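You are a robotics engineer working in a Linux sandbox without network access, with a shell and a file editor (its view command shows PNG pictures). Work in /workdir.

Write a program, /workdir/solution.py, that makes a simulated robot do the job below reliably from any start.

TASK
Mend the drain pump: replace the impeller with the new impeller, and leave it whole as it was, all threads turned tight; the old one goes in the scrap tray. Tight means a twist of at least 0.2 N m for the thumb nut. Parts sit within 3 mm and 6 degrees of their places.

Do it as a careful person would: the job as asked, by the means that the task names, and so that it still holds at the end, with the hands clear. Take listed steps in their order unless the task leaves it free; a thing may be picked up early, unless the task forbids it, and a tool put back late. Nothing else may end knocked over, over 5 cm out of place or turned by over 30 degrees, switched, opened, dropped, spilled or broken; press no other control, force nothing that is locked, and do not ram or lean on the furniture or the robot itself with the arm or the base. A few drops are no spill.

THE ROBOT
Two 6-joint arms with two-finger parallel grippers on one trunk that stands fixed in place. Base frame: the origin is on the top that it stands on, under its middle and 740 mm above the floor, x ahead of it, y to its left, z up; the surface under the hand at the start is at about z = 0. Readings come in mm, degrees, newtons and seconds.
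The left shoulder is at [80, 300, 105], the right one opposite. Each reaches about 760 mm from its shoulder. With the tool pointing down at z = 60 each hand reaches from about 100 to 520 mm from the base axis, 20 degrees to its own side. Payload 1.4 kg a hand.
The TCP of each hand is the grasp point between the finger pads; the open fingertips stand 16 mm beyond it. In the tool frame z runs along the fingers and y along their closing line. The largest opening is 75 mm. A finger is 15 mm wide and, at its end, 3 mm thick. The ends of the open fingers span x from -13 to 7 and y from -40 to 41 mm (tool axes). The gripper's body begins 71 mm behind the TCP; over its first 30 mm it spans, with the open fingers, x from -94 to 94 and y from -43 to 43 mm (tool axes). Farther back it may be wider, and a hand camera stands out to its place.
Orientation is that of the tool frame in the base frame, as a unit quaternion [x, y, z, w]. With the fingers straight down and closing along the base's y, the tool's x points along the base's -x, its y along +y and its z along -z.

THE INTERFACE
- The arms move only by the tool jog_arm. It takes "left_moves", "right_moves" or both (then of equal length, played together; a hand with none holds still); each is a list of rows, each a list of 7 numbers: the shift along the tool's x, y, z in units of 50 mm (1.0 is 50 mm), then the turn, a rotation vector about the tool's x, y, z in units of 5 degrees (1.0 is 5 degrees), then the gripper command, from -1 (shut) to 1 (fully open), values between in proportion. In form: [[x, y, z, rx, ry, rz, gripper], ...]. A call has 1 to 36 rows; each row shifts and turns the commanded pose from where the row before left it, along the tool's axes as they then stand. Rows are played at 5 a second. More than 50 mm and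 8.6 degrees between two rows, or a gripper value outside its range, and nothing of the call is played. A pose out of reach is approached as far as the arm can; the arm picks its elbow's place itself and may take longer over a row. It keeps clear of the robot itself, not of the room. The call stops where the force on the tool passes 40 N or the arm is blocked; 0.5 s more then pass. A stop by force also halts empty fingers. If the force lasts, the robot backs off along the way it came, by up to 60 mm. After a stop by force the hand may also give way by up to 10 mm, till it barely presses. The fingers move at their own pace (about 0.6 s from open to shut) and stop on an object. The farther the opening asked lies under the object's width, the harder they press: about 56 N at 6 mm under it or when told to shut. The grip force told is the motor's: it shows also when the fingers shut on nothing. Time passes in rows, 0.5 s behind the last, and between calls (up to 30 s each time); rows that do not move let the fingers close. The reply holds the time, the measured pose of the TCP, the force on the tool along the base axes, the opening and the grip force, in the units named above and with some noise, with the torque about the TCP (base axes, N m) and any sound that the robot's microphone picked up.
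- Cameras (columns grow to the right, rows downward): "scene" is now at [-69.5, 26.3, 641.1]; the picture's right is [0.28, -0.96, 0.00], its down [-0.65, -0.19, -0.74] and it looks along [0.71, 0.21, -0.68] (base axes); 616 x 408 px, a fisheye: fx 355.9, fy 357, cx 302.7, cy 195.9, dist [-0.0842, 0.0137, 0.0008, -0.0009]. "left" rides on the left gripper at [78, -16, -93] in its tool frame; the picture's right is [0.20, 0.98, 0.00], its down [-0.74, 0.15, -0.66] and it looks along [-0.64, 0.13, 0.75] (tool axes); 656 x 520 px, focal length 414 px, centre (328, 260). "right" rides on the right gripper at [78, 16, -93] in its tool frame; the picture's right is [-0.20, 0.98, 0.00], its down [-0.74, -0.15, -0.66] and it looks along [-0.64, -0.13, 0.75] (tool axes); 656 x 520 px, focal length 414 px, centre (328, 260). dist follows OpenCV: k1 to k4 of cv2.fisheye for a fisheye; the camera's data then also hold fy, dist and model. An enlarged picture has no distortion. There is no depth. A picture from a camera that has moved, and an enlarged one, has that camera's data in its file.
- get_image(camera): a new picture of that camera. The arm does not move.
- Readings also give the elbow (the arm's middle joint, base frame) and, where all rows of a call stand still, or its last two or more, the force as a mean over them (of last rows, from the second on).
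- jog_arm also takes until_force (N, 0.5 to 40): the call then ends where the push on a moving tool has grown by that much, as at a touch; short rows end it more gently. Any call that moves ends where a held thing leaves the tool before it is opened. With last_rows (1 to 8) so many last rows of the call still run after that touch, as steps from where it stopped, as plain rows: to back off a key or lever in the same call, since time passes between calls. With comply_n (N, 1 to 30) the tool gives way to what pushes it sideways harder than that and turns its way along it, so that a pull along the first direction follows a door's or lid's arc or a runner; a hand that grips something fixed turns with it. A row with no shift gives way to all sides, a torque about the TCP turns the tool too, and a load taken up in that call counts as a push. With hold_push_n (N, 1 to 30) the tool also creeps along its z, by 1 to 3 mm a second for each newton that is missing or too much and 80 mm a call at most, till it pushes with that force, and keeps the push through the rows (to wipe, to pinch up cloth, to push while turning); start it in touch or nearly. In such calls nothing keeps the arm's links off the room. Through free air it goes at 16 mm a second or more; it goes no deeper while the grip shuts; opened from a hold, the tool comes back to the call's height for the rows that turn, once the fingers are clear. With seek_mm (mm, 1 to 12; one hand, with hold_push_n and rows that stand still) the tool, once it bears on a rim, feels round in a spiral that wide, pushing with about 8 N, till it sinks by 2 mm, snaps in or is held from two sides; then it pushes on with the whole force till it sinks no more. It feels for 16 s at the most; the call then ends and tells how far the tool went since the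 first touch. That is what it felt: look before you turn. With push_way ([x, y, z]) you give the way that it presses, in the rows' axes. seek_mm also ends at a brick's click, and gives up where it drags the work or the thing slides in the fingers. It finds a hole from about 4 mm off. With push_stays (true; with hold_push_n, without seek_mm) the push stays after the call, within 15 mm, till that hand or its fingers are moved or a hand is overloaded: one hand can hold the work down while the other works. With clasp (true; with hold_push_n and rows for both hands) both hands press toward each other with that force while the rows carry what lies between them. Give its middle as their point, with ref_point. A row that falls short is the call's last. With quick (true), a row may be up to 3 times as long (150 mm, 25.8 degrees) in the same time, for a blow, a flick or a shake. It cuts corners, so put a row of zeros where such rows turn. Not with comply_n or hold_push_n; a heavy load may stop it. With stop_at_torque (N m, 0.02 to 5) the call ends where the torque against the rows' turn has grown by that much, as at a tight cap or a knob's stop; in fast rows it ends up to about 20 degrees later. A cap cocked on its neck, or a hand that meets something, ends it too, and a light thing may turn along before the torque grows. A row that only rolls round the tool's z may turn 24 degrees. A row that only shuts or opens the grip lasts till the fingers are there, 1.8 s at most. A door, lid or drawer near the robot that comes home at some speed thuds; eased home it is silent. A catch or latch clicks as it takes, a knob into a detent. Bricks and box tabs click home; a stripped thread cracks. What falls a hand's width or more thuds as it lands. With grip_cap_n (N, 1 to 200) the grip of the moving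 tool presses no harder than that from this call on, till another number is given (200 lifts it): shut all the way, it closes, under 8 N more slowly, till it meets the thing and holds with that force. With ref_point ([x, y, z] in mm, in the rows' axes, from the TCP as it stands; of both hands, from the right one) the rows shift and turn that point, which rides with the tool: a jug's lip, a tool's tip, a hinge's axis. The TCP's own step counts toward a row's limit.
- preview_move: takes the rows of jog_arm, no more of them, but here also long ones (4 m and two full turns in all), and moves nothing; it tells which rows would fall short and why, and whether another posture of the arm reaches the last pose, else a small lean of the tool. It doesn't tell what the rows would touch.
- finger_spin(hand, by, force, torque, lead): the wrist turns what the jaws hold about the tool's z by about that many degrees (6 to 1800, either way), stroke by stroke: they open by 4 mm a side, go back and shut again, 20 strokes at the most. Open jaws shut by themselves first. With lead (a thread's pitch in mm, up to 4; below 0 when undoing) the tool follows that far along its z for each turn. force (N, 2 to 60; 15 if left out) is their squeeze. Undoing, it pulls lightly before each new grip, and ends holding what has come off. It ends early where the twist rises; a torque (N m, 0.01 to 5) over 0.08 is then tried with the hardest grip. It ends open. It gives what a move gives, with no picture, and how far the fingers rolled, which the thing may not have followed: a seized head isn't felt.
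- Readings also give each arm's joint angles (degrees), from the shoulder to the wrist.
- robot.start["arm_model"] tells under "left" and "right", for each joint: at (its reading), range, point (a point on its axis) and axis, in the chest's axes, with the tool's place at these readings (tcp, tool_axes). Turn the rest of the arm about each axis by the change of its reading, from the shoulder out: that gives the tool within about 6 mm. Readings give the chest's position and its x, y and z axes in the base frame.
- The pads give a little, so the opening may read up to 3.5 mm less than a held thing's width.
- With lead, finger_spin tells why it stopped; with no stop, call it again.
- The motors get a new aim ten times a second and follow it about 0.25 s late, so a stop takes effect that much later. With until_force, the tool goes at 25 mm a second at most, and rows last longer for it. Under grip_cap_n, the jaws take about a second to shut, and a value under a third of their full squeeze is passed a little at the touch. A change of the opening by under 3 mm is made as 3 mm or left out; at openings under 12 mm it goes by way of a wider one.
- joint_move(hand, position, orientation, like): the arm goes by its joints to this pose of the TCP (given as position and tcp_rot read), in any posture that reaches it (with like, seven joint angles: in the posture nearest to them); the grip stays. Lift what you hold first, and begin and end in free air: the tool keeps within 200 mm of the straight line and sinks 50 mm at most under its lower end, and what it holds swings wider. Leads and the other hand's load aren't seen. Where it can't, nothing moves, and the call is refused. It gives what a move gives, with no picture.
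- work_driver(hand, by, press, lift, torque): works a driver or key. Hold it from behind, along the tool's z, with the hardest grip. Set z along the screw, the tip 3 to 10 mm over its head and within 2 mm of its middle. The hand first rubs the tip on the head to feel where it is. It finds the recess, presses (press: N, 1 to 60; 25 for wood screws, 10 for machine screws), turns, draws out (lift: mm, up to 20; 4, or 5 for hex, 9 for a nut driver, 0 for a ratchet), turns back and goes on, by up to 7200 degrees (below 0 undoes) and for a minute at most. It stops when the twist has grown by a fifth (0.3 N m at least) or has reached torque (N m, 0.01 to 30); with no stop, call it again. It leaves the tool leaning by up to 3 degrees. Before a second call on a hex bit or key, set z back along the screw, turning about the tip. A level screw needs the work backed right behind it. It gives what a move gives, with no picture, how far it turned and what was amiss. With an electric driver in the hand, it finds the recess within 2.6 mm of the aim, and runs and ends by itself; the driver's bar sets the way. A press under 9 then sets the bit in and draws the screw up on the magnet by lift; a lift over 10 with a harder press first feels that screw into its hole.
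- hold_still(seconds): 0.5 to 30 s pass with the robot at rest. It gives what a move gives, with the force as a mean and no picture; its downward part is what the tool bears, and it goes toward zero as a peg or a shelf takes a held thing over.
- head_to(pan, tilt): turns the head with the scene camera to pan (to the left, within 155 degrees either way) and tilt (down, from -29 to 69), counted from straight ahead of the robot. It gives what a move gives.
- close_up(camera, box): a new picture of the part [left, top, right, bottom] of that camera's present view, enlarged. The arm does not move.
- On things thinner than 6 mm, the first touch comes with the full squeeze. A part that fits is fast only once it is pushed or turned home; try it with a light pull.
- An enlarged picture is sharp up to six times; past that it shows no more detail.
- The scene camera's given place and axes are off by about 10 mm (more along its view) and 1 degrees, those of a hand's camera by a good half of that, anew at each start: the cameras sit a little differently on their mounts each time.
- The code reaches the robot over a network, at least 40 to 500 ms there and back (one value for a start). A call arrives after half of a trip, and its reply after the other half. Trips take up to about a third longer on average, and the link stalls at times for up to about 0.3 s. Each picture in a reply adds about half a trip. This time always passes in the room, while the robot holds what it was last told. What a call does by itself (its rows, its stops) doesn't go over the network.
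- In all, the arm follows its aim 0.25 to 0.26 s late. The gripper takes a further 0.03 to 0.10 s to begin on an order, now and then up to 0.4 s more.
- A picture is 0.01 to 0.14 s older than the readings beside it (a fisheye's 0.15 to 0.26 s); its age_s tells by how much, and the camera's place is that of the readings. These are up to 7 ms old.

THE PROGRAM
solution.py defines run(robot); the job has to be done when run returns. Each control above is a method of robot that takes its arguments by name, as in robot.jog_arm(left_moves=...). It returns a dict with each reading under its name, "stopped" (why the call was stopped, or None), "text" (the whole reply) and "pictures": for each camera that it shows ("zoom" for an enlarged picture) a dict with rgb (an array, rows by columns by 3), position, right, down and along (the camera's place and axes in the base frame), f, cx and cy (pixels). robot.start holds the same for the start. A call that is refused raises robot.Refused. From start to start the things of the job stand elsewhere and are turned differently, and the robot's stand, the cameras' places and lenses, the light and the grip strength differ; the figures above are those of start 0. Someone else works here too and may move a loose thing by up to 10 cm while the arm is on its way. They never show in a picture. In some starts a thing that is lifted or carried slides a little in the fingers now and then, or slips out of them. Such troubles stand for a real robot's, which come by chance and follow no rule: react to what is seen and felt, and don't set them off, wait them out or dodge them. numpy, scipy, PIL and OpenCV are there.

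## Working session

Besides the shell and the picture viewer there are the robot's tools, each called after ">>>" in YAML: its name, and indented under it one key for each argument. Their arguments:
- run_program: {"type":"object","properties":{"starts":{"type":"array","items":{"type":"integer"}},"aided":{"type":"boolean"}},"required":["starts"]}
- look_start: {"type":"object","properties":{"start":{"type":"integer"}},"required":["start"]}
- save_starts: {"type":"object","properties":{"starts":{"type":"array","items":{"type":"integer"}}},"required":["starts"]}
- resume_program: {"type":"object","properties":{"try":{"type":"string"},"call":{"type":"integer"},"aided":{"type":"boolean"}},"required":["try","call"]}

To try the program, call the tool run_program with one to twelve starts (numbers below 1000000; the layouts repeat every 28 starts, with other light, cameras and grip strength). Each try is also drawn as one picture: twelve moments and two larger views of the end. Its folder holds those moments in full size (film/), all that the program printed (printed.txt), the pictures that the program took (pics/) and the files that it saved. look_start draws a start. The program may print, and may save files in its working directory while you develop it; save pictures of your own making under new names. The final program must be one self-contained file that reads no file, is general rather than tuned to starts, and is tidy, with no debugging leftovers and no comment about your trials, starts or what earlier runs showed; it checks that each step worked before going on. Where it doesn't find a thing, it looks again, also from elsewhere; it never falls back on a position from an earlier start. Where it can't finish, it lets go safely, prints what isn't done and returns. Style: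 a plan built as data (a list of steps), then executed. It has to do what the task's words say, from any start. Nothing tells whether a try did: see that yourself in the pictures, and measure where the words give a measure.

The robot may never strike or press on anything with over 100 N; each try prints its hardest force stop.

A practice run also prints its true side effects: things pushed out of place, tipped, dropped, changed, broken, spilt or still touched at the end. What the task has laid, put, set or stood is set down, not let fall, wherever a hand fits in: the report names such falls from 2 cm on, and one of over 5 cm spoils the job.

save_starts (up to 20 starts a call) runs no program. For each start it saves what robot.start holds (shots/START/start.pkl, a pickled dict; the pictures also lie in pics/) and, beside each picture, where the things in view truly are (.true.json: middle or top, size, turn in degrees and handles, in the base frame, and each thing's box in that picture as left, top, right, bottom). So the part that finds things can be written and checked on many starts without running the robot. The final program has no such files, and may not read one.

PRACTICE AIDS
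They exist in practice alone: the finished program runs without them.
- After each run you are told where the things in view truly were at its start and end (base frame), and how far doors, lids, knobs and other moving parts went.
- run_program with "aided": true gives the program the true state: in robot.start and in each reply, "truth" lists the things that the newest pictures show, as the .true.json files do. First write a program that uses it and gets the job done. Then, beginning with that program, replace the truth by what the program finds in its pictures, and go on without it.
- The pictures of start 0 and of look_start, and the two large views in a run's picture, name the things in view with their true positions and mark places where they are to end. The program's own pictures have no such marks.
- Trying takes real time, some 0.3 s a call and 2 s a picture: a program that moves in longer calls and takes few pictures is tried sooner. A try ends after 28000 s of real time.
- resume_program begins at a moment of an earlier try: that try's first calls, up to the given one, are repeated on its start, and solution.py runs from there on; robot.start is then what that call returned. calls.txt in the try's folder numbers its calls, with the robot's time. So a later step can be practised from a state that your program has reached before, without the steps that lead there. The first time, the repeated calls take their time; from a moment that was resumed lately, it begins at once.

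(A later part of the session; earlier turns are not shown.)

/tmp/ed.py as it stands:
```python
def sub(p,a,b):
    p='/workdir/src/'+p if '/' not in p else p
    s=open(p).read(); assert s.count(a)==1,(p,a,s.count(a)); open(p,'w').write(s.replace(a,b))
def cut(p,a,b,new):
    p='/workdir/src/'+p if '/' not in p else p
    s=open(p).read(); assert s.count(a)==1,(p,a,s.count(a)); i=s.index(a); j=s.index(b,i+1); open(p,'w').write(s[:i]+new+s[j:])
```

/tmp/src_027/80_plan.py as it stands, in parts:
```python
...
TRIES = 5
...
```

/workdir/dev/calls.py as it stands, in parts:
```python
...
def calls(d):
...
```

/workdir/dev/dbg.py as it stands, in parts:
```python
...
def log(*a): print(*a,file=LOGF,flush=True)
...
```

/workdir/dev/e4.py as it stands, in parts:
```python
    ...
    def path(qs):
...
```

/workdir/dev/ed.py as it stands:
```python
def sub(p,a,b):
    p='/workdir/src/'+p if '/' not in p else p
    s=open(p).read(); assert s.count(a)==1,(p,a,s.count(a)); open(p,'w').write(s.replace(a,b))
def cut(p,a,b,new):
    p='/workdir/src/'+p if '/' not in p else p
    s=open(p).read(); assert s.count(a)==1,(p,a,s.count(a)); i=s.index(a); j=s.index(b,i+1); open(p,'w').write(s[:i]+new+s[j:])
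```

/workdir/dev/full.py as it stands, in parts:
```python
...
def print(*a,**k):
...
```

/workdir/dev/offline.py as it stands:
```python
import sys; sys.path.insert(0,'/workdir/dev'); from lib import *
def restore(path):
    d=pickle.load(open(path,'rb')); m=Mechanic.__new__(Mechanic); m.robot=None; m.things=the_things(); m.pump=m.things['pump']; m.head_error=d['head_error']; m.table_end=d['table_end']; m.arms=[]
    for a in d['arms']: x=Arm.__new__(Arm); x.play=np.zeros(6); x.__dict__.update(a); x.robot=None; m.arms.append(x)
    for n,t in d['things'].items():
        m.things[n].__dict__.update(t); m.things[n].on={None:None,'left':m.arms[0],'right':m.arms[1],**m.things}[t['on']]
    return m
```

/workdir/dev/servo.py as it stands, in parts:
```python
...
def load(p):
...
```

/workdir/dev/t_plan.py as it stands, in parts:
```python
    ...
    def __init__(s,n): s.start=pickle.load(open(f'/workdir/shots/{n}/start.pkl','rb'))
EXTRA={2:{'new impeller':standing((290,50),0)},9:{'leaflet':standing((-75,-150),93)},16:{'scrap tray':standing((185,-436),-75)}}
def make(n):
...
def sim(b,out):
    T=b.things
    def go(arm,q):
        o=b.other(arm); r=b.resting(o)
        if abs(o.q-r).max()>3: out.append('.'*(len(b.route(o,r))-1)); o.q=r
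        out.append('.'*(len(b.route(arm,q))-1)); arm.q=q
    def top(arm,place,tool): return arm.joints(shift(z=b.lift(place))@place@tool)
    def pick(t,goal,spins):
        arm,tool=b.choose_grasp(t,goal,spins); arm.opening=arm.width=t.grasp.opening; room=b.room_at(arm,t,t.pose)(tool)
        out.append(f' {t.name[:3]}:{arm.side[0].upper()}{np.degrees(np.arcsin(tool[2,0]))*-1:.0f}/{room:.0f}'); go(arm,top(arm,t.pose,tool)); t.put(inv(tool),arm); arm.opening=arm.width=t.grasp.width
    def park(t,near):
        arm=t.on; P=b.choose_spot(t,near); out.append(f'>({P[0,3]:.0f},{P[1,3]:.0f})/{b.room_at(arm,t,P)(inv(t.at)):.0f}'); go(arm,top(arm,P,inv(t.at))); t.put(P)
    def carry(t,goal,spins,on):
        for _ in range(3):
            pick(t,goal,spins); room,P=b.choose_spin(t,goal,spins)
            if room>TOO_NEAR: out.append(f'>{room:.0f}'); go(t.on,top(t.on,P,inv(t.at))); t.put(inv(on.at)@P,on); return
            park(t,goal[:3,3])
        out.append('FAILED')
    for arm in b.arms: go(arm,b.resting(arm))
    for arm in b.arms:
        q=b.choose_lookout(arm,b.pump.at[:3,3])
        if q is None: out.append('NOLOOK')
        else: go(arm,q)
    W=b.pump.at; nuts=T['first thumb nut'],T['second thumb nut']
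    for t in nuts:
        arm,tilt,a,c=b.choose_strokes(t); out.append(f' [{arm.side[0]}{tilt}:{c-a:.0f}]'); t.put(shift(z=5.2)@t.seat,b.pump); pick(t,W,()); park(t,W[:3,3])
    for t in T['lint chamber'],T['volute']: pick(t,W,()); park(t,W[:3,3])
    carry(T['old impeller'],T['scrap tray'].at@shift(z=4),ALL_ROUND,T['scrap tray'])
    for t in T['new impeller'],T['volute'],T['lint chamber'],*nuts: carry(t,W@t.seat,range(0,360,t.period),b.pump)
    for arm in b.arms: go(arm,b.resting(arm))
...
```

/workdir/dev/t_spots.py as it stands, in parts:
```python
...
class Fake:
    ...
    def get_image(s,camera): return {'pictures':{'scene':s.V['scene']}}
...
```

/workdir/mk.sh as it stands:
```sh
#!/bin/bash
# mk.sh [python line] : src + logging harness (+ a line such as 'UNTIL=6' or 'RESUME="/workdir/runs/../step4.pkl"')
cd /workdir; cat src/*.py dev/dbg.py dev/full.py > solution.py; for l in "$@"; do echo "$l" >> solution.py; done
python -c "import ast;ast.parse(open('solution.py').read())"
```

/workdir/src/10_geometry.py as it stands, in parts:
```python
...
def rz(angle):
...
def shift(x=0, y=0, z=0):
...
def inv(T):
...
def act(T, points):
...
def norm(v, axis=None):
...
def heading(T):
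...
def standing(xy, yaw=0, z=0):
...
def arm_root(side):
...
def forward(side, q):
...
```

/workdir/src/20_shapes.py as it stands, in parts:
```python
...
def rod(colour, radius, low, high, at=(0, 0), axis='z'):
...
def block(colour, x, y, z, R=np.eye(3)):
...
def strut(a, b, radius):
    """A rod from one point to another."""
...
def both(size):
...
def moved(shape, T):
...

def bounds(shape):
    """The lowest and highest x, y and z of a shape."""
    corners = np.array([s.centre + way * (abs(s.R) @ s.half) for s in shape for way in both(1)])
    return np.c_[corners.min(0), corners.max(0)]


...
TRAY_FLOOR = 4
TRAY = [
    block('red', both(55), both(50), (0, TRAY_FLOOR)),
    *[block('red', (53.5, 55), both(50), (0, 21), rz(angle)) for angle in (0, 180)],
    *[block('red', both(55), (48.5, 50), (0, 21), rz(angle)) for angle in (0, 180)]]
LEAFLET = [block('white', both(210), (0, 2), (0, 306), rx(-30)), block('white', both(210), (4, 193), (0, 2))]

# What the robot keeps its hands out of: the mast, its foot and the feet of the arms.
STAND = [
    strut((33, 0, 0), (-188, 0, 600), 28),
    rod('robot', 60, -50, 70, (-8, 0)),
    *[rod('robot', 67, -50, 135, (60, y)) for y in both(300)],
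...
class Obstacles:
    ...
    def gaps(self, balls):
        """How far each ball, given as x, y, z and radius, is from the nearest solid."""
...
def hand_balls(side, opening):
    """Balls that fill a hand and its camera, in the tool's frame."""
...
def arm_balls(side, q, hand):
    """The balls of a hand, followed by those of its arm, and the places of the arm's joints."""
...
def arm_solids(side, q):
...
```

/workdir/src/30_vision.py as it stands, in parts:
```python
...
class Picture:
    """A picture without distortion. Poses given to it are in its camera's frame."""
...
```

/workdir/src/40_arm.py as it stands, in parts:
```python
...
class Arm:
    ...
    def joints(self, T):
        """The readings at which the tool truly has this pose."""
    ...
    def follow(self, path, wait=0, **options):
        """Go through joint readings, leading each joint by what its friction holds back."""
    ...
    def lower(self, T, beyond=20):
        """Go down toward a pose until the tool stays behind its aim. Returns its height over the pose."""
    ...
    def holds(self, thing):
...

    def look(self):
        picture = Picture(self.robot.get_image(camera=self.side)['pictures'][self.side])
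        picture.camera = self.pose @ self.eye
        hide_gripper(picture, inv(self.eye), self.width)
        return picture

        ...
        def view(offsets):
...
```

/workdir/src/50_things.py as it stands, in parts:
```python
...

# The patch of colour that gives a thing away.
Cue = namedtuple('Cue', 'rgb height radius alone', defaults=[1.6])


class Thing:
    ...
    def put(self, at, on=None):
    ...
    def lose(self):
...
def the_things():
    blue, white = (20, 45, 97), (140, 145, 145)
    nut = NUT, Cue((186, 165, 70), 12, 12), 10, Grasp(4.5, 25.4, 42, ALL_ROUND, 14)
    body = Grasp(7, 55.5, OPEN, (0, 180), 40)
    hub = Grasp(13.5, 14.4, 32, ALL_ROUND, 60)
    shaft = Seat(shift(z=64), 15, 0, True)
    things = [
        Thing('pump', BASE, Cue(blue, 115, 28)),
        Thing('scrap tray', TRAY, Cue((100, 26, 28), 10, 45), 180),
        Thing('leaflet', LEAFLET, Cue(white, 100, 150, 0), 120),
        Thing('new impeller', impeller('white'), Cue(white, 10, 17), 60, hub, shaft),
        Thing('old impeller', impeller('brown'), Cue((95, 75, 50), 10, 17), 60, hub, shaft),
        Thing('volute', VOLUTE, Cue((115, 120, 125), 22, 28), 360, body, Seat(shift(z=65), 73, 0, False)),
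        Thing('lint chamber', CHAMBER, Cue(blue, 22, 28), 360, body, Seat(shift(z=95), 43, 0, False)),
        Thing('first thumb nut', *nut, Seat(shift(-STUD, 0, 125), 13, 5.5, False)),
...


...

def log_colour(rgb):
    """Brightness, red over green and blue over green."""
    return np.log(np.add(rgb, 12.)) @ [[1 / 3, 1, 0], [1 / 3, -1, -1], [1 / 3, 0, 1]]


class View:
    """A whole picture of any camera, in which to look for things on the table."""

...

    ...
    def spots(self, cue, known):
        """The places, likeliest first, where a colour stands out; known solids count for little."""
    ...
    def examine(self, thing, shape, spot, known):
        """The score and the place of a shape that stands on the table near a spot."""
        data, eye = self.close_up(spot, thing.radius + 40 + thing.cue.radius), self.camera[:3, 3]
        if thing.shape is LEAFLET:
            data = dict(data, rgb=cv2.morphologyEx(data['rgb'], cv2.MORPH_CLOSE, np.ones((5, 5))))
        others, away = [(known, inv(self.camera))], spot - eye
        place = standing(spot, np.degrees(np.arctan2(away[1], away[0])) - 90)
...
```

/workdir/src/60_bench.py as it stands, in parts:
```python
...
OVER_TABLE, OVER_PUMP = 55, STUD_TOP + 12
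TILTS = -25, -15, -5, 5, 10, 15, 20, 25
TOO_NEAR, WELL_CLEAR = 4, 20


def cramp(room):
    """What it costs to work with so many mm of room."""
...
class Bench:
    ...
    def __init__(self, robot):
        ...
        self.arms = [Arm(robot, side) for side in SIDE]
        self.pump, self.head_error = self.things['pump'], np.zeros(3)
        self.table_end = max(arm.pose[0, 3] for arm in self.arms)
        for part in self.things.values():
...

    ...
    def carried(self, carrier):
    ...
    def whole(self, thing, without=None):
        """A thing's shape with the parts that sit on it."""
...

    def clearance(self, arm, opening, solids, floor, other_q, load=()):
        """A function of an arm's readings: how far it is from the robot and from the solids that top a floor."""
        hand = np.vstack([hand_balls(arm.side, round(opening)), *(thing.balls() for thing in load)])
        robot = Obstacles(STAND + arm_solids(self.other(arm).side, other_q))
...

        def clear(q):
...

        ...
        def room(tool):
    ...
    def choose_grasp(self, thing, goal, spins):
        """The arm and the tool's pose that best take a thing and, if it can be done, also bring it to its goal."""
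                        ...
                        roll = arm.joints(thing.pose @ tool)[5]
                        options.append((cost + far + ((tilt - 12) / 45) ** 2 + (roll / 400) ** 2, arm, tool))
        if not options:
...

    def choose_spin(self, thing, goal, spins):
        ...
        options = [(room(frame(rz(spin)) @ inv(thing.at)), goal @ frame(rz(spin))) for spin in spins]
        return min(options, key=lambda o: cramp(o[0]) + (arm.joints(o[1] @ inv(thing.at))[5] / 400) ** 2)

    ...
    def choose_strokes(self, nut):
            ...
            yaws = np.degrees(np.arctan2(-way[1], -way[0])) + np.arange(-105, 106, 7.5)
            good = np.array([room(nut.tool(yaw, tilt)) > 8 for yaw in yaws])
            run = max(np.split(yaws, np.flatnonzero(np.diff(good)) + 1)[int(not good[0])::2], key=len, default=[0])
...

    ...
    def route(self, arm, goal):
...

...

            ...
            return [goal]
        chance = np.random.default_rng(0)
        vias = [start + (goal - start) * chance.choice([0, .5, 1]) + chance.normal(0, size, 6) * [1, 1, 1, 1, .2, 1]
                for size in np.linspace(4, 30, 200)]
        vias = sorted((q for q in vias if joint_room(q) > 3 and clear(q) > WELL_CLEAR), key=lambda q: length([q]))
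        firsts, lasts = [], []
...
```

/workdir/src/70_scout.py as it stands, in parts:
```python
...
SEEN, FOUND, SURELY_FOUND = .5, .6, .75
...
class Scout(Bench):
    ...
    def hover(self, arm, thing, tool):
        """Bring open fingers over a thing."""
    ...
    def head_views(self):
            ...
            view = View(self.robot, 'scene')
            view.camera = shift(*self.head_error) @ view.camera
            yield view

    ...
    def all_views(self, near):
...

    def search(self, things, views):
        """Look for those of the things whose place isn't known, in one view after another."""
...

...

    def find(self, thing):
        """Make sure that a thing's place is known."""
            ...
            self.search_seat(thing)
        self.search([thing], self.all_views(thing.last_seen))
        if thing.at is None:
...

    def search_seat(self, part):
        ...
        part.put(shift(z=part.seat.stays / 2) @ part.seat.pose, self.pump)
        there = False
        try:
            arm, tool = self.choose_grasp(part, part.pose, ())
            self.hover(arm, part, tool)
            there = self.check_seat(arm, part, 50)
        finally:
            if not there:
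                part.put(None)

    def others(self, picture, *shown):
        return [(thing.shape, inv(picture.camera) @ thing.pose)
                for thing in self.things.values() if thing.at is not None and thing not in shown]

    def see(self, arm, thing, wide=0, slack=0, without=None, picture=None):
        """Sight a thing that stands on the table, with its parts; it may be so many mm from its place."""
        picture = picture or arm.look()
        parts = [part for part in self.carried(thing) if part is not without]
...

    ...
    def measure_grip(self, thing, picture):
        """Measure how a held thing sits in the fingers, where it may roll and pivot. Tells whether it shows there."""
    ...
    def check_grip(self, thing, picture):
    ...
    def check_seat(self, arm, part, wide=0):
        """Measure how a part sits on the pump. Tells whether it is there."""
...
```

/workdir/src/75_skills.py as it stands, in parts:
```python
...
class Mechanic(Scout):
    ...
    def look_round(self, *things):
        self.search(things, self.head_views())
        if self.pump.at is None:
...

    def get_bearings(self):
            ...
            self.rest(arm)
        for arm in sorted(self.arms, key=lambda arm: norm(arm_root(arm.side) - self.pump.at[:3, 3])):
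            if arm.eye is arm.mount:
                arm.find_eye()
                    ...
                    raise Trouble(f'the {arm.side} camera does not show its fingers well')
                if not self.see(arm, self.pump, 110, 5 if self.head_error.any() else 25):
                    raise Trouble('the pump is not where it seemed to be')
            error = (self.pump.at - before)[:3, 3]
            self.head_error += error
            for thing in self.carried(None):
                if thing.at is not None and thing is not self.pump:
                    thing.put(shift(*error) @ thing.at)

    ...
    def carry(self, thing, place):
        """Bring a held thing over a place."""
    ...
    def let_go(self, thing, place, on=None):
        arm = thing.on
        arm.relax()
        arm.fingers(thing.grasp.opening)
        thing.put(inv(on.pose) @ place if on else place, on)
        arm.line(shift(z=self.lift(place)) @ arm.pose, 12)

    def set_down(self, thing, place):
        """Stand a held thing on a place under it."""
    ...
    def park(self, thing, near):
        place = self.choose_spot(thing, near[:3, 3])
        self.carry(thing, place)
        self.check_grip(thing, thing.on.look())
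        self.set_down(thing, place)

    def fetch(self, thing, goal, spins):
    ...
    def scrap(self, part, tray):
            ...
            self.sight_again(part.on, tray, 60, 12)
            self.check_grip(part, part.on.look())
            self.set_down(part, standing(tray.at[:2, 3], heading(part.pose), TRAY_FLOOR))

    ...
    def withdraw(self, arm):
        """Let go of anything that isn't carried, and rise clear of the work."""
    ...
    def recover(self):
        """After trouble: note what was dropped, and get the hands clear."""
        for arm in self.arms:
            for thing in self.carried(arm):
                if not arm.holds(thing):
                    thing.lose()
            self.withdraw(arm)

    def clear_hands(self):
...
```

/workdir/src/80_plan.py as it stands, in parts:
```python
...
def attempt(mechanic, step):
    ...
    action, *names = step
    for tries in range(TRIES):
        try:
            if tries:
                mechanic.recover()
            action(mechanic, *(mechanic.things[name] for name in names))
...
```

```bash
cd /workdir && awk '/==== STEP 9/,/==== STEP 10/' runs/030_start16/log.txt | cut -c1-170 | head -14; grep -E "BELIEF|TRUTH" runs/030_start16/log.txt | grep -oE "\('(leaflet|pump leaflet)[^)]*\)" | uniq -c; cat > /tmp/t.py <<'EOF'
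import sys; sys.path.insert(0,'/workdir/dev'); from offline import *; from replay import *
d='runs/030_start16'; m=restore(d+'/step9.pkl'); L=m.things['leaflet']
last=None
for n,name,k,e in calls(d):
    for t in e.get('truth') or []:
        if 'leaflet' in t['name'] and (t['centre'],t['yaw'])!=last: last=(t['centre'],t['yaw']); print(n,last)
true=standing((436,-43),-98)@shift(y=-96.5); print(true[:3,3],L.at[:3,3],heading(L.at))
for f in load(d+'/follow.pkl'):
    if 200<=f['n']<=258:
        arm=m.arms[f['side']=='right']; hand=hand_balls(arm.side,round(max(f['opening'],f['width'])))
        g=[[ (lambda G:(G.min().round(),int(G.argmin())-len(hand)))(Obstacles(moved(LEAFLET[:1],T)).gaps(arm_balls(arm.side,q+arm.offsets,hand)[0])) for q in f['path']] for T in (L.at,true)]
        if min(g[1])[0]<25: print(f['n'],f['side'],f['who'],min(g[0]),min(g[1]),len(hand),f['q'].round())
EOF
python /tmp/t.py
```

```text
==== STEP 9 set aside volute at call 255 t391.1 wall 592
  > choose_grasp volute  
  < choose_grasp ['right', (array([ 6., -0., 26.]), 0)]
  > come_down right volute 
#256 t395.5 jog_ar r n11 [276.9, -151.5, 205.9] F [1.8, -0.2, -3.4] [0.12, -0.04, 0.02] w 75.0 0.1 
#257 t396.7 jog_ar r n3 [201.2, -157.0, 173.0] F [3.0, 2.7, 1.5] [0.06, -0.1, -0.06] w 75.0 0.2 
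  > check_seat right volute 
#258 get_image {'camera': 'right'}
   fit 258.1 sight score 0.74 n 186 moved [-5.57 -6.    2.5  -1.09  1.13  0.5 ] sd [0.59 0.21 0.89 0.15 0.22 0.13] 1.6s
   fit 258.2 measure score 0.97 n 255 moved [ 0.47  0.13 -0.59 -0.05  0.12 -0.11] sd [0.32 0.13 0.45 0.25 0.25 0.19] 0.1s
  < seat True 0.0 [([200.0, -156.0, 80.0], -90.0)]
#259 t400.1 jog_ar r n4 [200.2, -152.8, 121.3] F [-0.3, 1.0, 2.7] [-0.12, 0.03, -0.1] w 75.0 0.1 
  > check_seat right volute 
#260 get_image {'camera': 'right'}
      1 ('leaflet', [362.8, -26.5, 0.0], -99)
      1 ('pump leaflet', [436.0, -43.0, 133.0], -98.0, 0)
      1 ('leaflet', [362.9, -17.1, 0.0], -99)
      1 ('pump leaflet', [436.0, -43.0, 133.0], -98.0, 0)
      1 ('leaflet', [362.9, -17.1, 0.0], -99)
      1 ('pump leaflet', [436.0, -43.0, 133.0], -98.0, 0)
      1 ('leaflet', [362.9, -17.1, 0.0], -99)
      1 ('pump leaflet', [436.0, -43.0, 133.0], -98.0, 0)
      1 ('leaflet', [362.9, -17.1, 0.0], -99)
      1 ('pump leaflet', [436.0, -43.0, 133.0], -98.0, 0)
      1 ('leaflet', [362.9, -17.1, 0.0], -99)
      1 ('pump leaflet', [436.0, -43.0, 133.0], -98.0, 0)
      1 ('leaflet', [362.9, -17.1, 0.0], -99)
      1 ('pump leaflet', [436.0, -43.0, 133.0], -98.0, 0)
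      1 ('leaflet', [362.9, -17.1, 0.0], -99)
      1 ('pump leaflet', [436.0, -43.0, 133.0], -98.0, 0)
      1 ('leaflet', [362.9, -17.1, 0.0], -99)
      1 ('pump leaflet', [436.0, -43.0, 133.0], -98.0, 0)
      1 ('leaflet', [362.9, -17.1, 0.0], -99)
      1 ('pump leaflet', [436.0, -39.0, 133.0], -98.0, 0)
      2 ('leaflet', [362.9, -17.1, 0.0], -99)
      1 ('pump leaflet', [436.0, -39.0, 133.0], -98.0, 0)
      1 ('leaflet', [362.9, -17.1, 0.0], -99)
      1 ('pump leaflet', [436.0, -39.0, 133.0], -98.0, 0)
      1 ('leaflet', [362.9, -17.1, 0.0], -99)
      1 ('pump leaflet', [436.0, -39.0, 133.0], -98.0, 0)
      1 ('leaflet', [362.9, -17.1, 0.0], -99)
      1 ('pump leaflet', [436.0, -39.0, 133.0], -98.0, 0)
1 ([436.0, -43.0, 133.0], -98.0)
256 ([436.0, -39.0, 133.0], -98.0)
[340.44 -29.57   0.  ] [362.87 -17.12   0.  ] -98.57117416807571
256 right swing (np.float64(24.0), -68) (np.float64(6.0), -68) 78 [ 37. -12.  97.  73.  85. -39.]
```

```bash
cd /workdir && PYTHONPATH=dev python - <<'EOF'
from ed import *
sub('50_things.py',"""# The patch of colour that gives a thing away.
Cue = namedtuple('Cue', 'rgb height radius alone', defaults=[1.6])
""","""# The patch of colour that gives a thing away, and a lens through which its outline shows best.
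Cue = namedtuple('Cue', 'rgb height radius alone lens', defaults=[1.6, np.asarray])


def log_colour(rgb):
    \"\"\"Brightness, red over green and blue over green.\"\"\"
    return np.log(np.add(rgb, 12.)) @ [[1 / 3, 1, 0], [1 / 3, -1, -1], [1 / 3, 0, 1]]


def only_red(rgb):
    return np.uint8(255 * np.clip(5 * log_colour(rgb)[..., [1, 1, 1]] - 1.6, 0, 1))


def without_print(rgb):
    return cv2.morphologyEx(rgb, cv2.MORPH_CLOSE, np.ones((5, 5)))
""")
cut('50_things.py',"def log_colour(rgb):\n    \"\"\"Brightness, red over green and blue over green.\"\"\"\n    return np.log(np.add(rgb, 12.)) @ [[1 / 3, 1, 0], [1 / 3, -1, -1], [1 / 3, 0, 1]]\n\n\nclass View","    \"\"\"A whole picture","class View:\n")
sub('50_things.py',"Cue((100, 26, 28), 10, 45), 180)","Cue((100, 26, 28), 10, 45, lens=only_red), 180)")
sub('50_things.py',"Cue(white, 100, 150, 0), 120)","Cue(white, 100, 150, 0, without_print), 120)")
sub('50_things.py',"""        if thing.shape is LEAFLET:
            data = dict(data, rgb=cv2.morphologyEx(data['rgb'], cv2.MORPH_CLOSE, np.ones((5, 5))))
""","""        data = dict(data, rgb=thing.cue.lens(data['rgb']))
""")
sub('40_arm.py',"""    def look(self):
        picture = Picture(self.robot.get_image(camera=self.side)['pictures'][self.side])
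""","""    def look(self, lens=np.asarray):
        data = self.robot.get_image(camera=self.side)['pictures'][self.side]
        picture = Picture(dict(data, rgb=lens(data['rgb'])))
""")
sub('70_scout.py',"picture = picture or arm.look()","picture = picture or arm.look(thing.cue.lens)")
EOF
(python dev/t_spots.py 'range(0,9)' 1 > /tmp/a.txt & python dev/t_spots.py 'range(9,18)' 1 > /tmp/b.txt; wait); cat /tmp/a.txt /tmp/b.txt
```

```text
 0 | pump 0/5 d35 s0.82 e7,-1,-1 9s | scrap 0/1 d16 s0.74 e4,1,-1 3s | leafl 0/3 d48 s0.83 e10,-3,-0 2s | new i 0/40 d7 s0.82 e5,2,-0 2s
 1 | pump 0/5 d43 s0.83 e2,5,1 8s | scrap 0/1 d5 s0.78 e5,3,1 4s | leafl 0/2 d29 s0.95 e9,4,1 2s | new i 0/32 d1 s0.81 e-1,3,1 2s
 2 | pump 0/10 d38 s0.80 e-1,8,-0 8s | scrap 0/1 d14 s0.69 e-3,4,0 3s | leafl 0/2 d78 s0.84 e6,10,0 2s
 3 | pump 0/6 d30 s0.81 e4,1,0 8s | scrap 0/1 d15 s0.76 e3,-7,0 3s | leafl 1/3 d59 s1.00 e11,3,0 2s | new i 0/38 d7 s0.84 e-2,-5,1 2s
 4 | pump 0/5 d28 s0.84 e11,-9,0 8s | scrap 0/1 d18 s0.70 e17,-21,-1 3s | leafl 0/3 d73 s1.00 e30,-14,0 2s | new i 0/34 d13 s0.79 e2,-18,0 2s
 5 | pump 0/5 d31 s0.84 e4,0,1 7s | scrap 0/1 d8 s0.75 e5,3,0 3s | leafl 0/2 d39 s0.92 e6,-1,1 2s | new i 0/34 d5 s0.88 e6,1,1 2s
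 6 | pump 0/7 d43 s0.86 e1,2,0 7s | scrap 0/1 d16 s0.81 e3,-7,0 3s | leafl 0/4 d24 s0.94 e12,-3,0 2s | new i 0/27 d4 s0.70 e1,5,-0 2s
 7 | pump 0/9 d16 s0.87 e12,-19,-1 7s | scrap 0/1 d36 s0.70 e10,-15,-1 3s | leafl 0/2 d64 s0.81 e13,-20,-1 2s | new i 1/45 d17 s0.82 e13,-13,-1 2s
 8 | pump 0/4 d56 s0.81 e-16,7,0 8s | scrap 0/1 d11 s0.77 e-15,2,0 3s | leafl 0/4 d82 s0.95 e-11,6,1 2s | new i 0/37 d21 s0.88 e-19,3,0 2s
 9 | pump 0/8 d30 s0.78 e-3,-6,-0 9s | scrap 0/1 d10 s0.75 e2,-1,-2 4s | new i 1/48 d10 s0.84 e-5,-6,-0 2s
10 | pump 0/7 d51 s0.79 e-33,-6,-0 8s | scrap 0/1 d16 s0.79 e-34,-7,-0 3s | leafl 0/2 d118 s0.96 e-31,-10,-0 2s | new i 0/45 d37 s0.74 e-32,-9,-0 2s
11 | pump 0/7 d25 s0.83 e9,-12,0 8s | scrap 0/1 d33 s0.70 e11,-3,-0 3s | leafl 0/2 d99 s0.90 e9,-16,0 2s | new i 0/40 d9 s0.78 e9,-7,0 2s
12 | pump 0/8 d44 s0.80 e-18,-5,0 8s | scrap 0/1 d27 s0.68 e-17,-6,-0 3s | leafl 1/3 d25 s0.94 e-16,-8,-0 2s | new i 0/35 d18 s0.83 e-18,-5,-0 2s
13 | pump 0/9 d40 s0.81 e9,14,1 8s | scrap 0/1 d35 s0.70 e11,15,1 3s | leafl 1/3 d77 s0.85 e4,25,-5 2s | new i 0/30 d12 s0.74 e10,13,2 2s
14 | pump 0/6 d35 s0.79 e8,-0,1 8s | scrap 0/1 d15 s0.66 e10,-4,0 3s | leafl 0/3 d28 s0.96 e15,0,1 2s | new i 0/34 d7 s0.77 e12,-1,1 2s
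15 | pump 0/8 d30 s0.78 e4,4,0 7s | scrap 0/1 d15 s0.81 e2,-12,89 3s | leafl 1/3 d21 s0.95 e13,6,0 2s | new i 0/40 d5 s0.75 e0,-4,0 2s
16 | pump 0/7 d22 s0.90 e12,-9,-0 7s | scrap 0/1 d44 s0.00 e8,-19,-89 2s | leafl 0/2 d77 s0.93 e22,-2,-1 2s | new i 0/38 d24 s0.74 e13,-13,0 2s
17 | pump 0/4 d28 s0.85 e10,-0,1 8s | scrap 0/1 d1 s0.80 e11,2,0 3s | leafl 0/2 d48 s0.86 e12,1,0 2s | new i 0/26 d14 s0.90 e12,-0,0 2s
```

```bash
cd /workdir && cat > /tmp/t.py <<'EOF'
import sys; sys.path.insert(0,'/workdir/dev'); from offline import *; from replay import *
d='runs/030_start16'; m=restore(d+'/step9.pkl'); L=m.things['leaflet']; print(m.pump.at[:3,3],[a.offsets for a in m.arms])
true=standing((436,-43),-98)@shift(y=-96.5); rel=m.pump.at@inv(standing((200,-150),-90))@true
for f in load(d+'/follow.pkl'):
    if f['n']==256:
        arm=m.arms[1]; hand=hand_balls(arm.side,75)
        for q in [f['q0']]+f['path']:
            B=arm_balls(arm.side,q+arm.offsets,hand)[0]; G=Obstacles(moved(LEAFLET[:1],rel)).gaps(B); i=G.argmin(); G0=Obstacles(moved(LEAFLET[:1],true)).gaps(arm_balls(arm.side,q,hand)[0])
            T=forward(arm.side,q+arm.offsets); print(q.round(),T[:3,3].round(),round(heading(T)),round(G.min()),i,act(inv(rel),B[i,:3]).round(),round(G0.min()))
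EOF
python /tmp/t.py; awk '/==== STEP 8/,/==== STEP 9/' runs/030_start16/log.txt | cut -c1-170 | tail -12; ls runs/030_start16/film
```

```text
[ 211.84 -149.35    0.  ] [array([ 0.27,  0.09, -0.28,  0.2 ,  2.54, -1.03]), array([-1.71,  1.53, -1.99,  0.76, -0.25, -2.96])]
[-16.   0. 115.  45.  83. -14.] [ 364. -387.   81.] 180 84 11 [300. 117. 177.] 65
[-11.  -1. 113.  48.  83. -16.] [ 368. -363.   93.] -173 50 11 [266. 110. 188.] 31
[ -6.  -2. 112.  50.  83. -18.] [ 370. -339.  105.] -165 21 11 [234. 100. 199.] -1
[ -2.  -3. 110.  53.  83. -20.] [ 369. -315.  117.] -158 24 11 [203.  86. 210.] 15
[  3.  -4. 108.  55.  83. -23.] [ 366. -291.  129.] -151 31 23 [226.  33. 114.] 20
[  8.  -5. 107.  58.  84. -25.] [ 360. -268.  141.] -144 22 10 [234. 123. 239.] 3
[ 13.  -7. 105.  60.  84. -27.] [ 352. -245.  153.] -136 24 10 [201. 110. 252.] 14
[ 18.  -8. 104.  63.  84. -29.] [ 343. -224.  164.] -129 30 22 [215.  55. 156.] 24
[ 23.  -9. 102.  65.  84. -32.] [ 331. -205.  176.] -122 46 22 [192.  42. 168.] 41
[ 28. -10. 100.  68.  84. -34.] [ 318. -186.  187.] -115 64 22 [170.  28. 180.] 60
[ 32. -11.  99.  70.  85. -36.] [ 303. -170.  198.] -107 84 24 [160.  10. 189.] 81
[ 37. -12.  97.  73.  85. -38.] [ 286. -156.  209.] -100 104 24 [142.  -6. 200.] 102
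#250 t386.9 jog_ar r n1 [359.1, -377.5, 23.8] F [3.2, -1.4, 6.0] [-0.07, 0.17, -0.06] w 55.0 49.3 
#251 t387.7 jog_ar r n1 [359.6, -376.3, 23.7] F [-0.5, -0.3, 9.8] [-0.15, 0.19, 0.04] w 55.0 49.2 
  > let_go lint chamber 
#252 t388.6 jog_ar r n1 [359.6, -375.8, 24.5] F [-0.6, -0.5, -1.6] [0.02, -0.1, 0.06] w 55.0 48.9 
#253 t389.6 jog_ar r n1 [359.6, -375.8, 24.4] F [0.2, -1.3, -0.6] [0.0, -0.04, 0.02] w 75.0 0.1 
#254 t391.1 jog_ar r n5 [360.3, -375.0, 79.4] F [0.4, -0.8, -3.9] [-0.05, -0.12, 0.04] w 75.0 0.0 
#255 get_image {'camera': 'right'}
   fit 255.1 sight score 0.91 n 410 moved [ 1.7   2.48 -5.28  1.09 -1.25 -0.77] sd [0.32 0.14 0.3  0.32 0.2  0.12] 1.1s
   BELIEF [('pump', [211.8, -149.3, 0.0], -88), ('scrap tra', [192.4, -443.6, 0.0], -75), ('leaflet', [362.9, -17.1, 0.0], -99), ('new impel', [263.1, -293.7, 0.0], -131)
   offsets [array([ 0.27,  0.09, -0.28,  0.2 ,  2.54, -1.03]), array([-1.71,  1.53, -1.99,  0.76, -0.25, -2.96])]
   TRUTH [('seal ring', [200.0, -150.0, 63.0], -90.0, 0), ('pump volute', [200.0, -156.0, 80.0], -90.0, 0), ('lint chamber', [372.0, -377.0, 17.0], 177.0, 0), ('new impel
==== STEP 9 set aside volute at call 255 t391.1 wall 592
00_0s.png
01_24s.png
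02_41s.png
03_74s.png
04_100s.png
05_149s.png
06_192s.png
07_268s.png
08_337s.png
09_464s.png
10_545s.png
11_626s.png
```

```bash
cd /workdir && PYTHONPATH=dev python - <<'EOF'
from ed import *
cut('20_shapes.py',"TRAY = [","LEAFLET = ",'''TRAY = [
    block('red', both(53), both(48), (0, TRAY_FLOOR)),
    *[rod('red', 6, 0, 21.5, (x, y)) for x in both(49) for y in both(44)],
    *[block('red', (52.5, 55), both(44), (0, 21.5), rz(angle)) for angle in (0, 180)],
    *[block('red', both(49), (47.5, 50), (0, 21.5), rz(angle)) for angle in (0, 180)]]
''')
sub('20_shapes.py','''def bounds(shape):''','''def grown(shape, mm):
    return [s._replace(half=s.half + mm) for s in shape]


def bounds(shape):''')
sub('60_bench.py',"TILTS = -25, -15, -5, 5, 10, 15, 20, 25\n","TILTS = -25, -15, -5, 5, 10, 15, 20, 25, 30, 35\n")
sub('60_bench.py',"TOO_NEAR, WELL_CLEAR = 4, 20\n","TOO_NEAR, WELL_CLEAR = 4, 20\nLEAFLET_DOUBT = 12\n")
sub('60_bench.py',"""        self.pump, self.head_error = self.things['pump'], np.zeros(3)
""","""        self.pump, self.head_error = self.things['pump'], np.eye(4)
        self.setbacks, self.chance = 0, np.random.default_rng(0)
""")
sub('60_bench.py',"""    def clearance(self, arm, opening, solids, floor, other_q, load=()):
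        \"\"\"A function of an arm's readings: how far it is from the robot and from the solids that top a floor.\"\"\"
""","""    def whim(self):
        \"\"\"A random cost, so that a choice that led to a setback isn't simply made again.\"\"\"
        return .3 * self.setbacks * self.chance.random()

    def clearance(self, arm, opening, solids, floor, other_q, load=()):
        \"\"\"A function of an arm's readings: how far it is from the robot and from the solids that top a floor.\"\"\"
        leaflet = self.things['leaflet']
        if leaflet.at is not None:
            solids = solids + moved(grown(LEAFLET[:1], LEAFLET_DOUBT), leaflet.at)
""")
sub('60_bench.py',"options.append((cost + far + ((tilt - 12) / 45) ** 2 + (roll / 400) ** 2, arm, tool))","options.append((cost + far + ((tilt - 12) / 45) ** 2 + (roll / 400) ** 2 + self.whim(), arm, tool))")
sub('60_bench.py',"cramp(o[0]) + (arm.joints(o[1] @ inv(thing.at))[5] / 400) ** 2)","cramp(o[0]) + (arm.joints(o[1] @ inv(thing.at))[5] / 400) ** 2 + self.whim())")
sub('60_bench.py',"room(nut.tool(yaw, tilt)) > 8 for","room(nut.tool(yaw, tilt)) > 8 + 3 * self.setbacks for")
sub('60_bench.py',"""        chance = np.random.default_rng(0)
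        vias = [start + (goal - start) * chance.choice([0, .5, 1]) + chance.normal(0, size, 6) * [1, 1, 1, 1, .2, 1]
                for size in np.linspace(4, 30, 200)]
""","""        vias = [start + (goal - start) * self.chance.choice([0, .5, 1]) + self.chance.normal(0, size, 6) * [1, 1, 1, 1, .2, 1]
                for size in np.linspace(4, 30, 200 * (1 + self.setbacks))]
""")
sub('70_scout.py',"view.camera = shift(*self.head_error) @ view.camera","view.camera = self.head_error @ view.camera")
cut('70_scout.py',"    def search(self","    def find(self",'''    def search(self, things, views, enough):
        """Look for those of the things whose place isn't known, in one view after another, till each scores enough."""
        scores = {thing: FOUND for thing in things if thing.at is None}
        while min(scores.values(), default=1) <= enough and (view := next(views, None)):
            robot = [MAST, *(solid for arm in self.arms if arm.side != view.name for solid in arm_solids(arm.side, arm.q))]
            for thing, score in scores.items():
                if score <= enough:
                    scores[thing] = self.search_view(thing, view, self.solids(thing) + robot, score)

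    def search_view(self, thing, view, known, best):
        """Place a thing where it shows best in a view, if that beats the best score so far. Returns the new best."""
        for spot in view.spots(thing.cue, known)[:4]:
            score, place = view.examine(thing, self.whole(thing), spot, known)
            refuted = view.name == 'scene' and any(norm((place - T)[:3, 3]) < 15 for T in thing.not_at)
            if score > best and not refuted:
                best = score
                thing.put(place)
            if best > SURELY_FOUND:
                break
        return best

''')
sub('70_scout.py',"self.search([thing], self.all_views(thing.last_seen))","self.search([thing], self.all_views(thing.last_seen), FOUND)")
cut('70_scout.py',"        there = False\n","    def others(",'''        try:
            arm, tool = self.choose_grasp(part, part.pose, ())
            self.hover(arm, part, tool)
            if not self.check_seat(arm, part, 50):
                part.put(None)
        except (Trouble, self.robot.Refused):
            part.put(None)
            raise

''')
sub('20_shapes.py',"""STAND = [
    strut((33, 0, 0), (-188, 0, 600), 28),
""","""MAST = strut((33, 0, 0), (-188, 0, 600), 28)
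STAND = [
    MAST,
""")
sub('75_skills.py',"self.search(things, self.head_views())","self.search(things, self.head_views(), SURELY_FOUND)")
sub('75_skills.py',"""5 if self.head_error.any() else 25):""","""25 if first else 5):""")
sub('75_skills.py',"""        for arm in sorted(self.arms, key=lambda arm: norm(arm_root(arm.side) - self.pump.at[:3, 3])):
""","""        arms = sorted(self.arms, key=lambda arm: norm(arm_root(arm.side) - self.pump.at[:3, 3]))
        for arm in arms:
""")
sub('75_skills.py',"25 if first else 5","25 if arm is arms[0] else 5")
sub('75_skills.py',"""            error = (self.pump.at - before)[:3, 3]
            self.head_error += error
""","""            error = self.pump.at @ inv(before)
            self.head_error = error @ self.head_error
""")
sub('75_skills.py',"thing.put(shift(*error) @ thing.at)","thing.put(error @ thing.at)")
sub('75_skills.py',"""        self.carry(thing, place)
        self.check_grip(thing, thing.on.look())
        self.set_down(thing, place)
""","""        self.carry(thing, place)
        self.set_down(thing, place)
""")
sub('75_skills.py',"""            self.check_grip(part, part.on.look())
            self.set_down(part""","""            self.set_down(part""")
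sub('75_skills.py',"""        arm = thing.on
        if abs(arm.lower(place @ inv(thing.at))) > 12:
""","""        arm = thing.on
        self.measure_grip(thing, arm.look())
        if not arm.holds(thing) or abs(arm.lower(place @ inv(thing.at))) > 12:
""")
sub('75_skills.py',"""        \"\"\"After trouble: note what was dropped, and get the hands clear.\"\"\"
        for arm in self.arms:
            for thing in self.carried(arm):
                if not arm.holds(thing):
                    thing.lose()
            self.withdraw(arm)
""","""        \"\"\"After trouble: note what was dropped, get the hands clear, and set down what sits badly in them.\"\"\"
        for arm in self.arms:
            for thing in self.carried(arm):
                if not arm.holds(thing):
                    thing.lose()
            self.withdraw(arm)
            for thing in self.carried(arm):
                if not self.measure_grip(thing, arm.look()):
                    self.park(thing, thing.pose)
""")
sub('80_plan.py',"""    for tries in range(TRIES):
        try:
            if tries:
""","""    for mechanic.setbacks in range(TRIES):
        try:
            if mechanic.setbacks:
""")
EOF
grep -n "head_error" dev/full.py dev/offline.py | cut -c1-80; sed -i 's/m.arms=\[\]$/m.arms=[]; m.setbacks=0; m.chance=np.random.default_rng(0); m.head_error=m.head_error if m.head_error.ndim==2 else shift(*m.head_error)/' dev/full.py dev/offline.py
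python - <<'EOF'
s=open('/workdir/dev/t_plan.py').read()
s=s.replace("t.put(shift(z=5.2)@t.seat,b.pump)","t.put(shift(z=5.2)@t.seat.pose,b.pump)").replace("carry(t,W@t.seat,","carry(t,W@t.seat.pose,").replace("9:{'leaflet':standing((-75,-150),93)}","9:{'leaflet':standing((-168,-148),88)@shift(y=-96.5)}")
open('/workdir/dev/t_plan.py','w').write(s)
EOF
(python dev/t_plan.py 'range(0,9)' > /tmp/a.txt & python dev/t_plan.py 'range(9,18)' > /tmp/b.txt; wait); cat /tmp/a.txt /tmp/b.txt
```

```text
dev/full.py:4:def state(m): return dict(arms=[{a:b for a,b in x.__dict__.items()
dev/full.py:6:    d=pickle.load(open(path,'rb')); m=Mechanic.__new__(Mechanic); 
dev/offline.py:3:    d=pickle.load(open(path,'rb')); m=Mechanic.__new__(Mechanic
0  [l5:210] fir:L15/19.>(130,50)/35. [l10:150] sec:L15/19.>(250,210)/33. lin:L15/37.>(330,330)/66. vol:L10/19.>(350,210)/37. old:R20/18>31. new:R20/32>18. vol:L10/37>19. lin:L15/66.>37. fir:L10/37.>19. sec:L10/45.>19. 12s
1  [l5:210] fir:L15/19.>(130,-10)/35. [l10:150] sec:L15/19.>(250,210)/33. lin:L15/37.>(270,350)/68. vol:L10/19.>(330,190)/27. old:R20/18>29. new:L15/24.>20. vol:L10/27.>19. lin:L15/68.>37. fir:L10/37.>19. sec:L10/45.>19. 12s
2  [l5:210] fir:L15/19.>(290,190)/43. [l5:195] sec:L15/19.>(270,290)/57. lin:L15/43.>(370,390)/66. vol:L10/19.>(210,190)/28. old:R15/20>25. new:L15/20>20. vol:L10/28.>19. lin:L15/66.>43. fir:L15/48.>19. sec:L10/61.>19.. 12s
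3  [l5:210] fir:L15/19.>(130,50)/35. [l10:150] sec:L15/19.>(250,210)/33. lin:L15/37.>(270,350)/68. vol:L10/19.>(330,190)/29. old:R20/18>29. new:R20/20.>18. vol:L10/29>19. lin:L15/68.>37. fir:L10/37.>19. sec:L10/45.>19. 12s
4  [l5:210] fir:L15/19.>(130,10)/37. [r5:210] sec:R15/19..>(130,-90)/44. lin:L15/33>(250,210)/35. vol:L15/15.>(370,330)/84. old:R15/20>31. new:L35/7.>9. vol:L15/84.>15. lin:L15/35.>33. fir:L10/38.>19. sec:R15/44.>19.. 12s
5  [l5:195] fir:L15/19.>(130,110)/26. [l5:210] sec:L15/19.>(270,310)/35. lin:L20/32.>(370,390)/72. vol:L15/15.>(250,10)/32. old:L15/17.>30. new:L15/51>17. vol:L15/32.>15. lin:L20/72.>32. fir:L10/34.>19. sec:L10/42.>19.. 11s
6  [l5:195] fir:L15/19.>(130,110)/26. [l5:210] sec:L15/19.>(230,-10)/47. lin:L20/32.>(370,390)/48. vol:L15/15.>(230,390)/41. old:L15/17.>32. new:L20/29.>13. vol:L15/41.>15. lin:L20/48.>32. fir:L10/34.>19. sec:L10/48.>19.. 11s
7  [l5:210] fir:L15/19.>(130,50)/35. [l10:150] sec:L15/19.>(250,210)/33. lin:L15/37.>(330,330)/59. vol:L10/19.>(350,190)/30. old:R20/18>31. new:R20/30.>18. vol:L10/30>19. lin:L15/59.>37. fir:L10/37.>19. sec:L10/45.>19. 11s
8  [l5:210] fir:L15/19.>(130,50)/35. [l10:150] sec:L15/19.>(250,210)/33. lin:L15/37.>(330,330)/66. vol:L10/19.>(350,210)/35. old:R20/18>31. new:R20/22>18. vol:L10/35>19. lin:L15/66.>37. fir:L10/37.>19. sec:L10/45.>19. 12s
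9 NOLOOK [r10:135] fir:R15/19.>(230,-110)/42. [r5:210] sec:R15/19.>(230,-30)/41. lin:R15/27.>(270,-250)/51. vol:R10/19.>(370,-130)/78. old:R15/18.>32. new:R20/22.>13. vol:R10/78.>19. lin:R15/51.>27. fir:R15/52.>19. sec:R10/50.>19.. 13s
10  [l5:195] fir:L15/19.>(270,310)/25. [l5:210] sec:L15/19.>(310,390)/43. lin:L20/32.>(170,-90)/51. vol:L15/15.>(210,390)/45. old:L15/17.>26. new:L20/43>18. vol:L15/45.>15. lin:L20/48.>32. fir:L10/45.>19. sec:L15/47.>19.. 12s
11  [l5:210] fir:L15/19.>(130,50)/35. [l10:150] sec:L15/19.>(130,-50)/42. lin:L15/37.>(250,390)/61. vol:L10/19.>(230,210)/35. old:R20/18>31. new:R20/36>18. vol:L10/35>19. lin:L15/61.>37. fir:L10/37.>19. sec:R15/39.>19. 12s
12  [l5:210] fir:L15/19.>(130,10)/37. [l10:150] sec:L15/19.>(250,210)/33. lin:L15/37.>(270,350)/68. vol:L10/19.>(330,190)/18. old:R20/18>31. new:L15/42.>20. vol:L10/18.>19. lin:L15/68.>37. fir:L10/38.>19. sec:L10/45.>19. 13s
13  [l5:210] fir:L15/19.>(330,70)/60. [r5:210] sec:R15/19.>(330,-50)/50. lin:L15/42.>(250,210)/35. vol:L10/19.>(370,330)/67. old:R15/20>32. new:R15/27>20. vol:L10/67>19. lin:L15/35.>42. fir:L15/57.>19. sec:R10/53.>19.. 12s
14  [l5:210] fir:L15/19.>(130,50)/35. [l10:150] sec:L15/19.>(250,210)/33. lin:L15/37.>(250,350)/72. vol:L10/19.>(150,110)/28. old:R20/18.>31. new:R20/47>18. vol:L10/28.>19. lin:L15/72.>37. fir:L10/37.>19. sec:L10/45.>19. 13s
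15  [l5:210] fir:L15/19.>(130,10)/37. [r5:210] sec:R15/19..>(130,-90)/44. lin:L15/33>(250,210)/35. vol:L15/15.>(370,330)/84. old:R15/20>31. new:R-25/13>17. vol:L15/84>15. lin:L15/35.>33. fir:L10/38.>19. sec:R15/44.>19.. 12s
16 NOLOOK [r5:210] fir:R15/19.>(210,10)/32. [r10:150] sec:R15/19.>(130,-10)/33. lin:R20/31.>(370,-390)/52. vol:R15/15.>(110,90)/33. old:R20/18.>26. new:R20/32.>18. vol:R15/33.>15. lin:R20/52.>31. fir:R10/49.>19. sec:R15/34.>19.. 11s
17  [l5:210] fir:L15/19.>(210,150)/37. [r5:210] sec:R15/19.>(290,-250)/31. lin:L15/42.>(270,350)/70. vol:L10/19.>(110,110)/36. old:R15/20.>31. new:R15/33.>20. vol:L10/36.>19. lin:L15/70.>42. fir:L10/37.>19. sec:R10/35.>19.. 13s
```

```bash
cd /workdir && PYTHONPATH=dev python - <<'EOF'
from ed import *
sub('80_plan.py',"""    for mechanic.setbacks in range(TRIES):
        try:
            if mechanic.setbacks:
""","""    for setbacks in range(TRIES):
        mechanic.setbacks = setbacks
        try:
            if setbacks:
""")
EOF
./mk.sh
```

```text
(no output)
```

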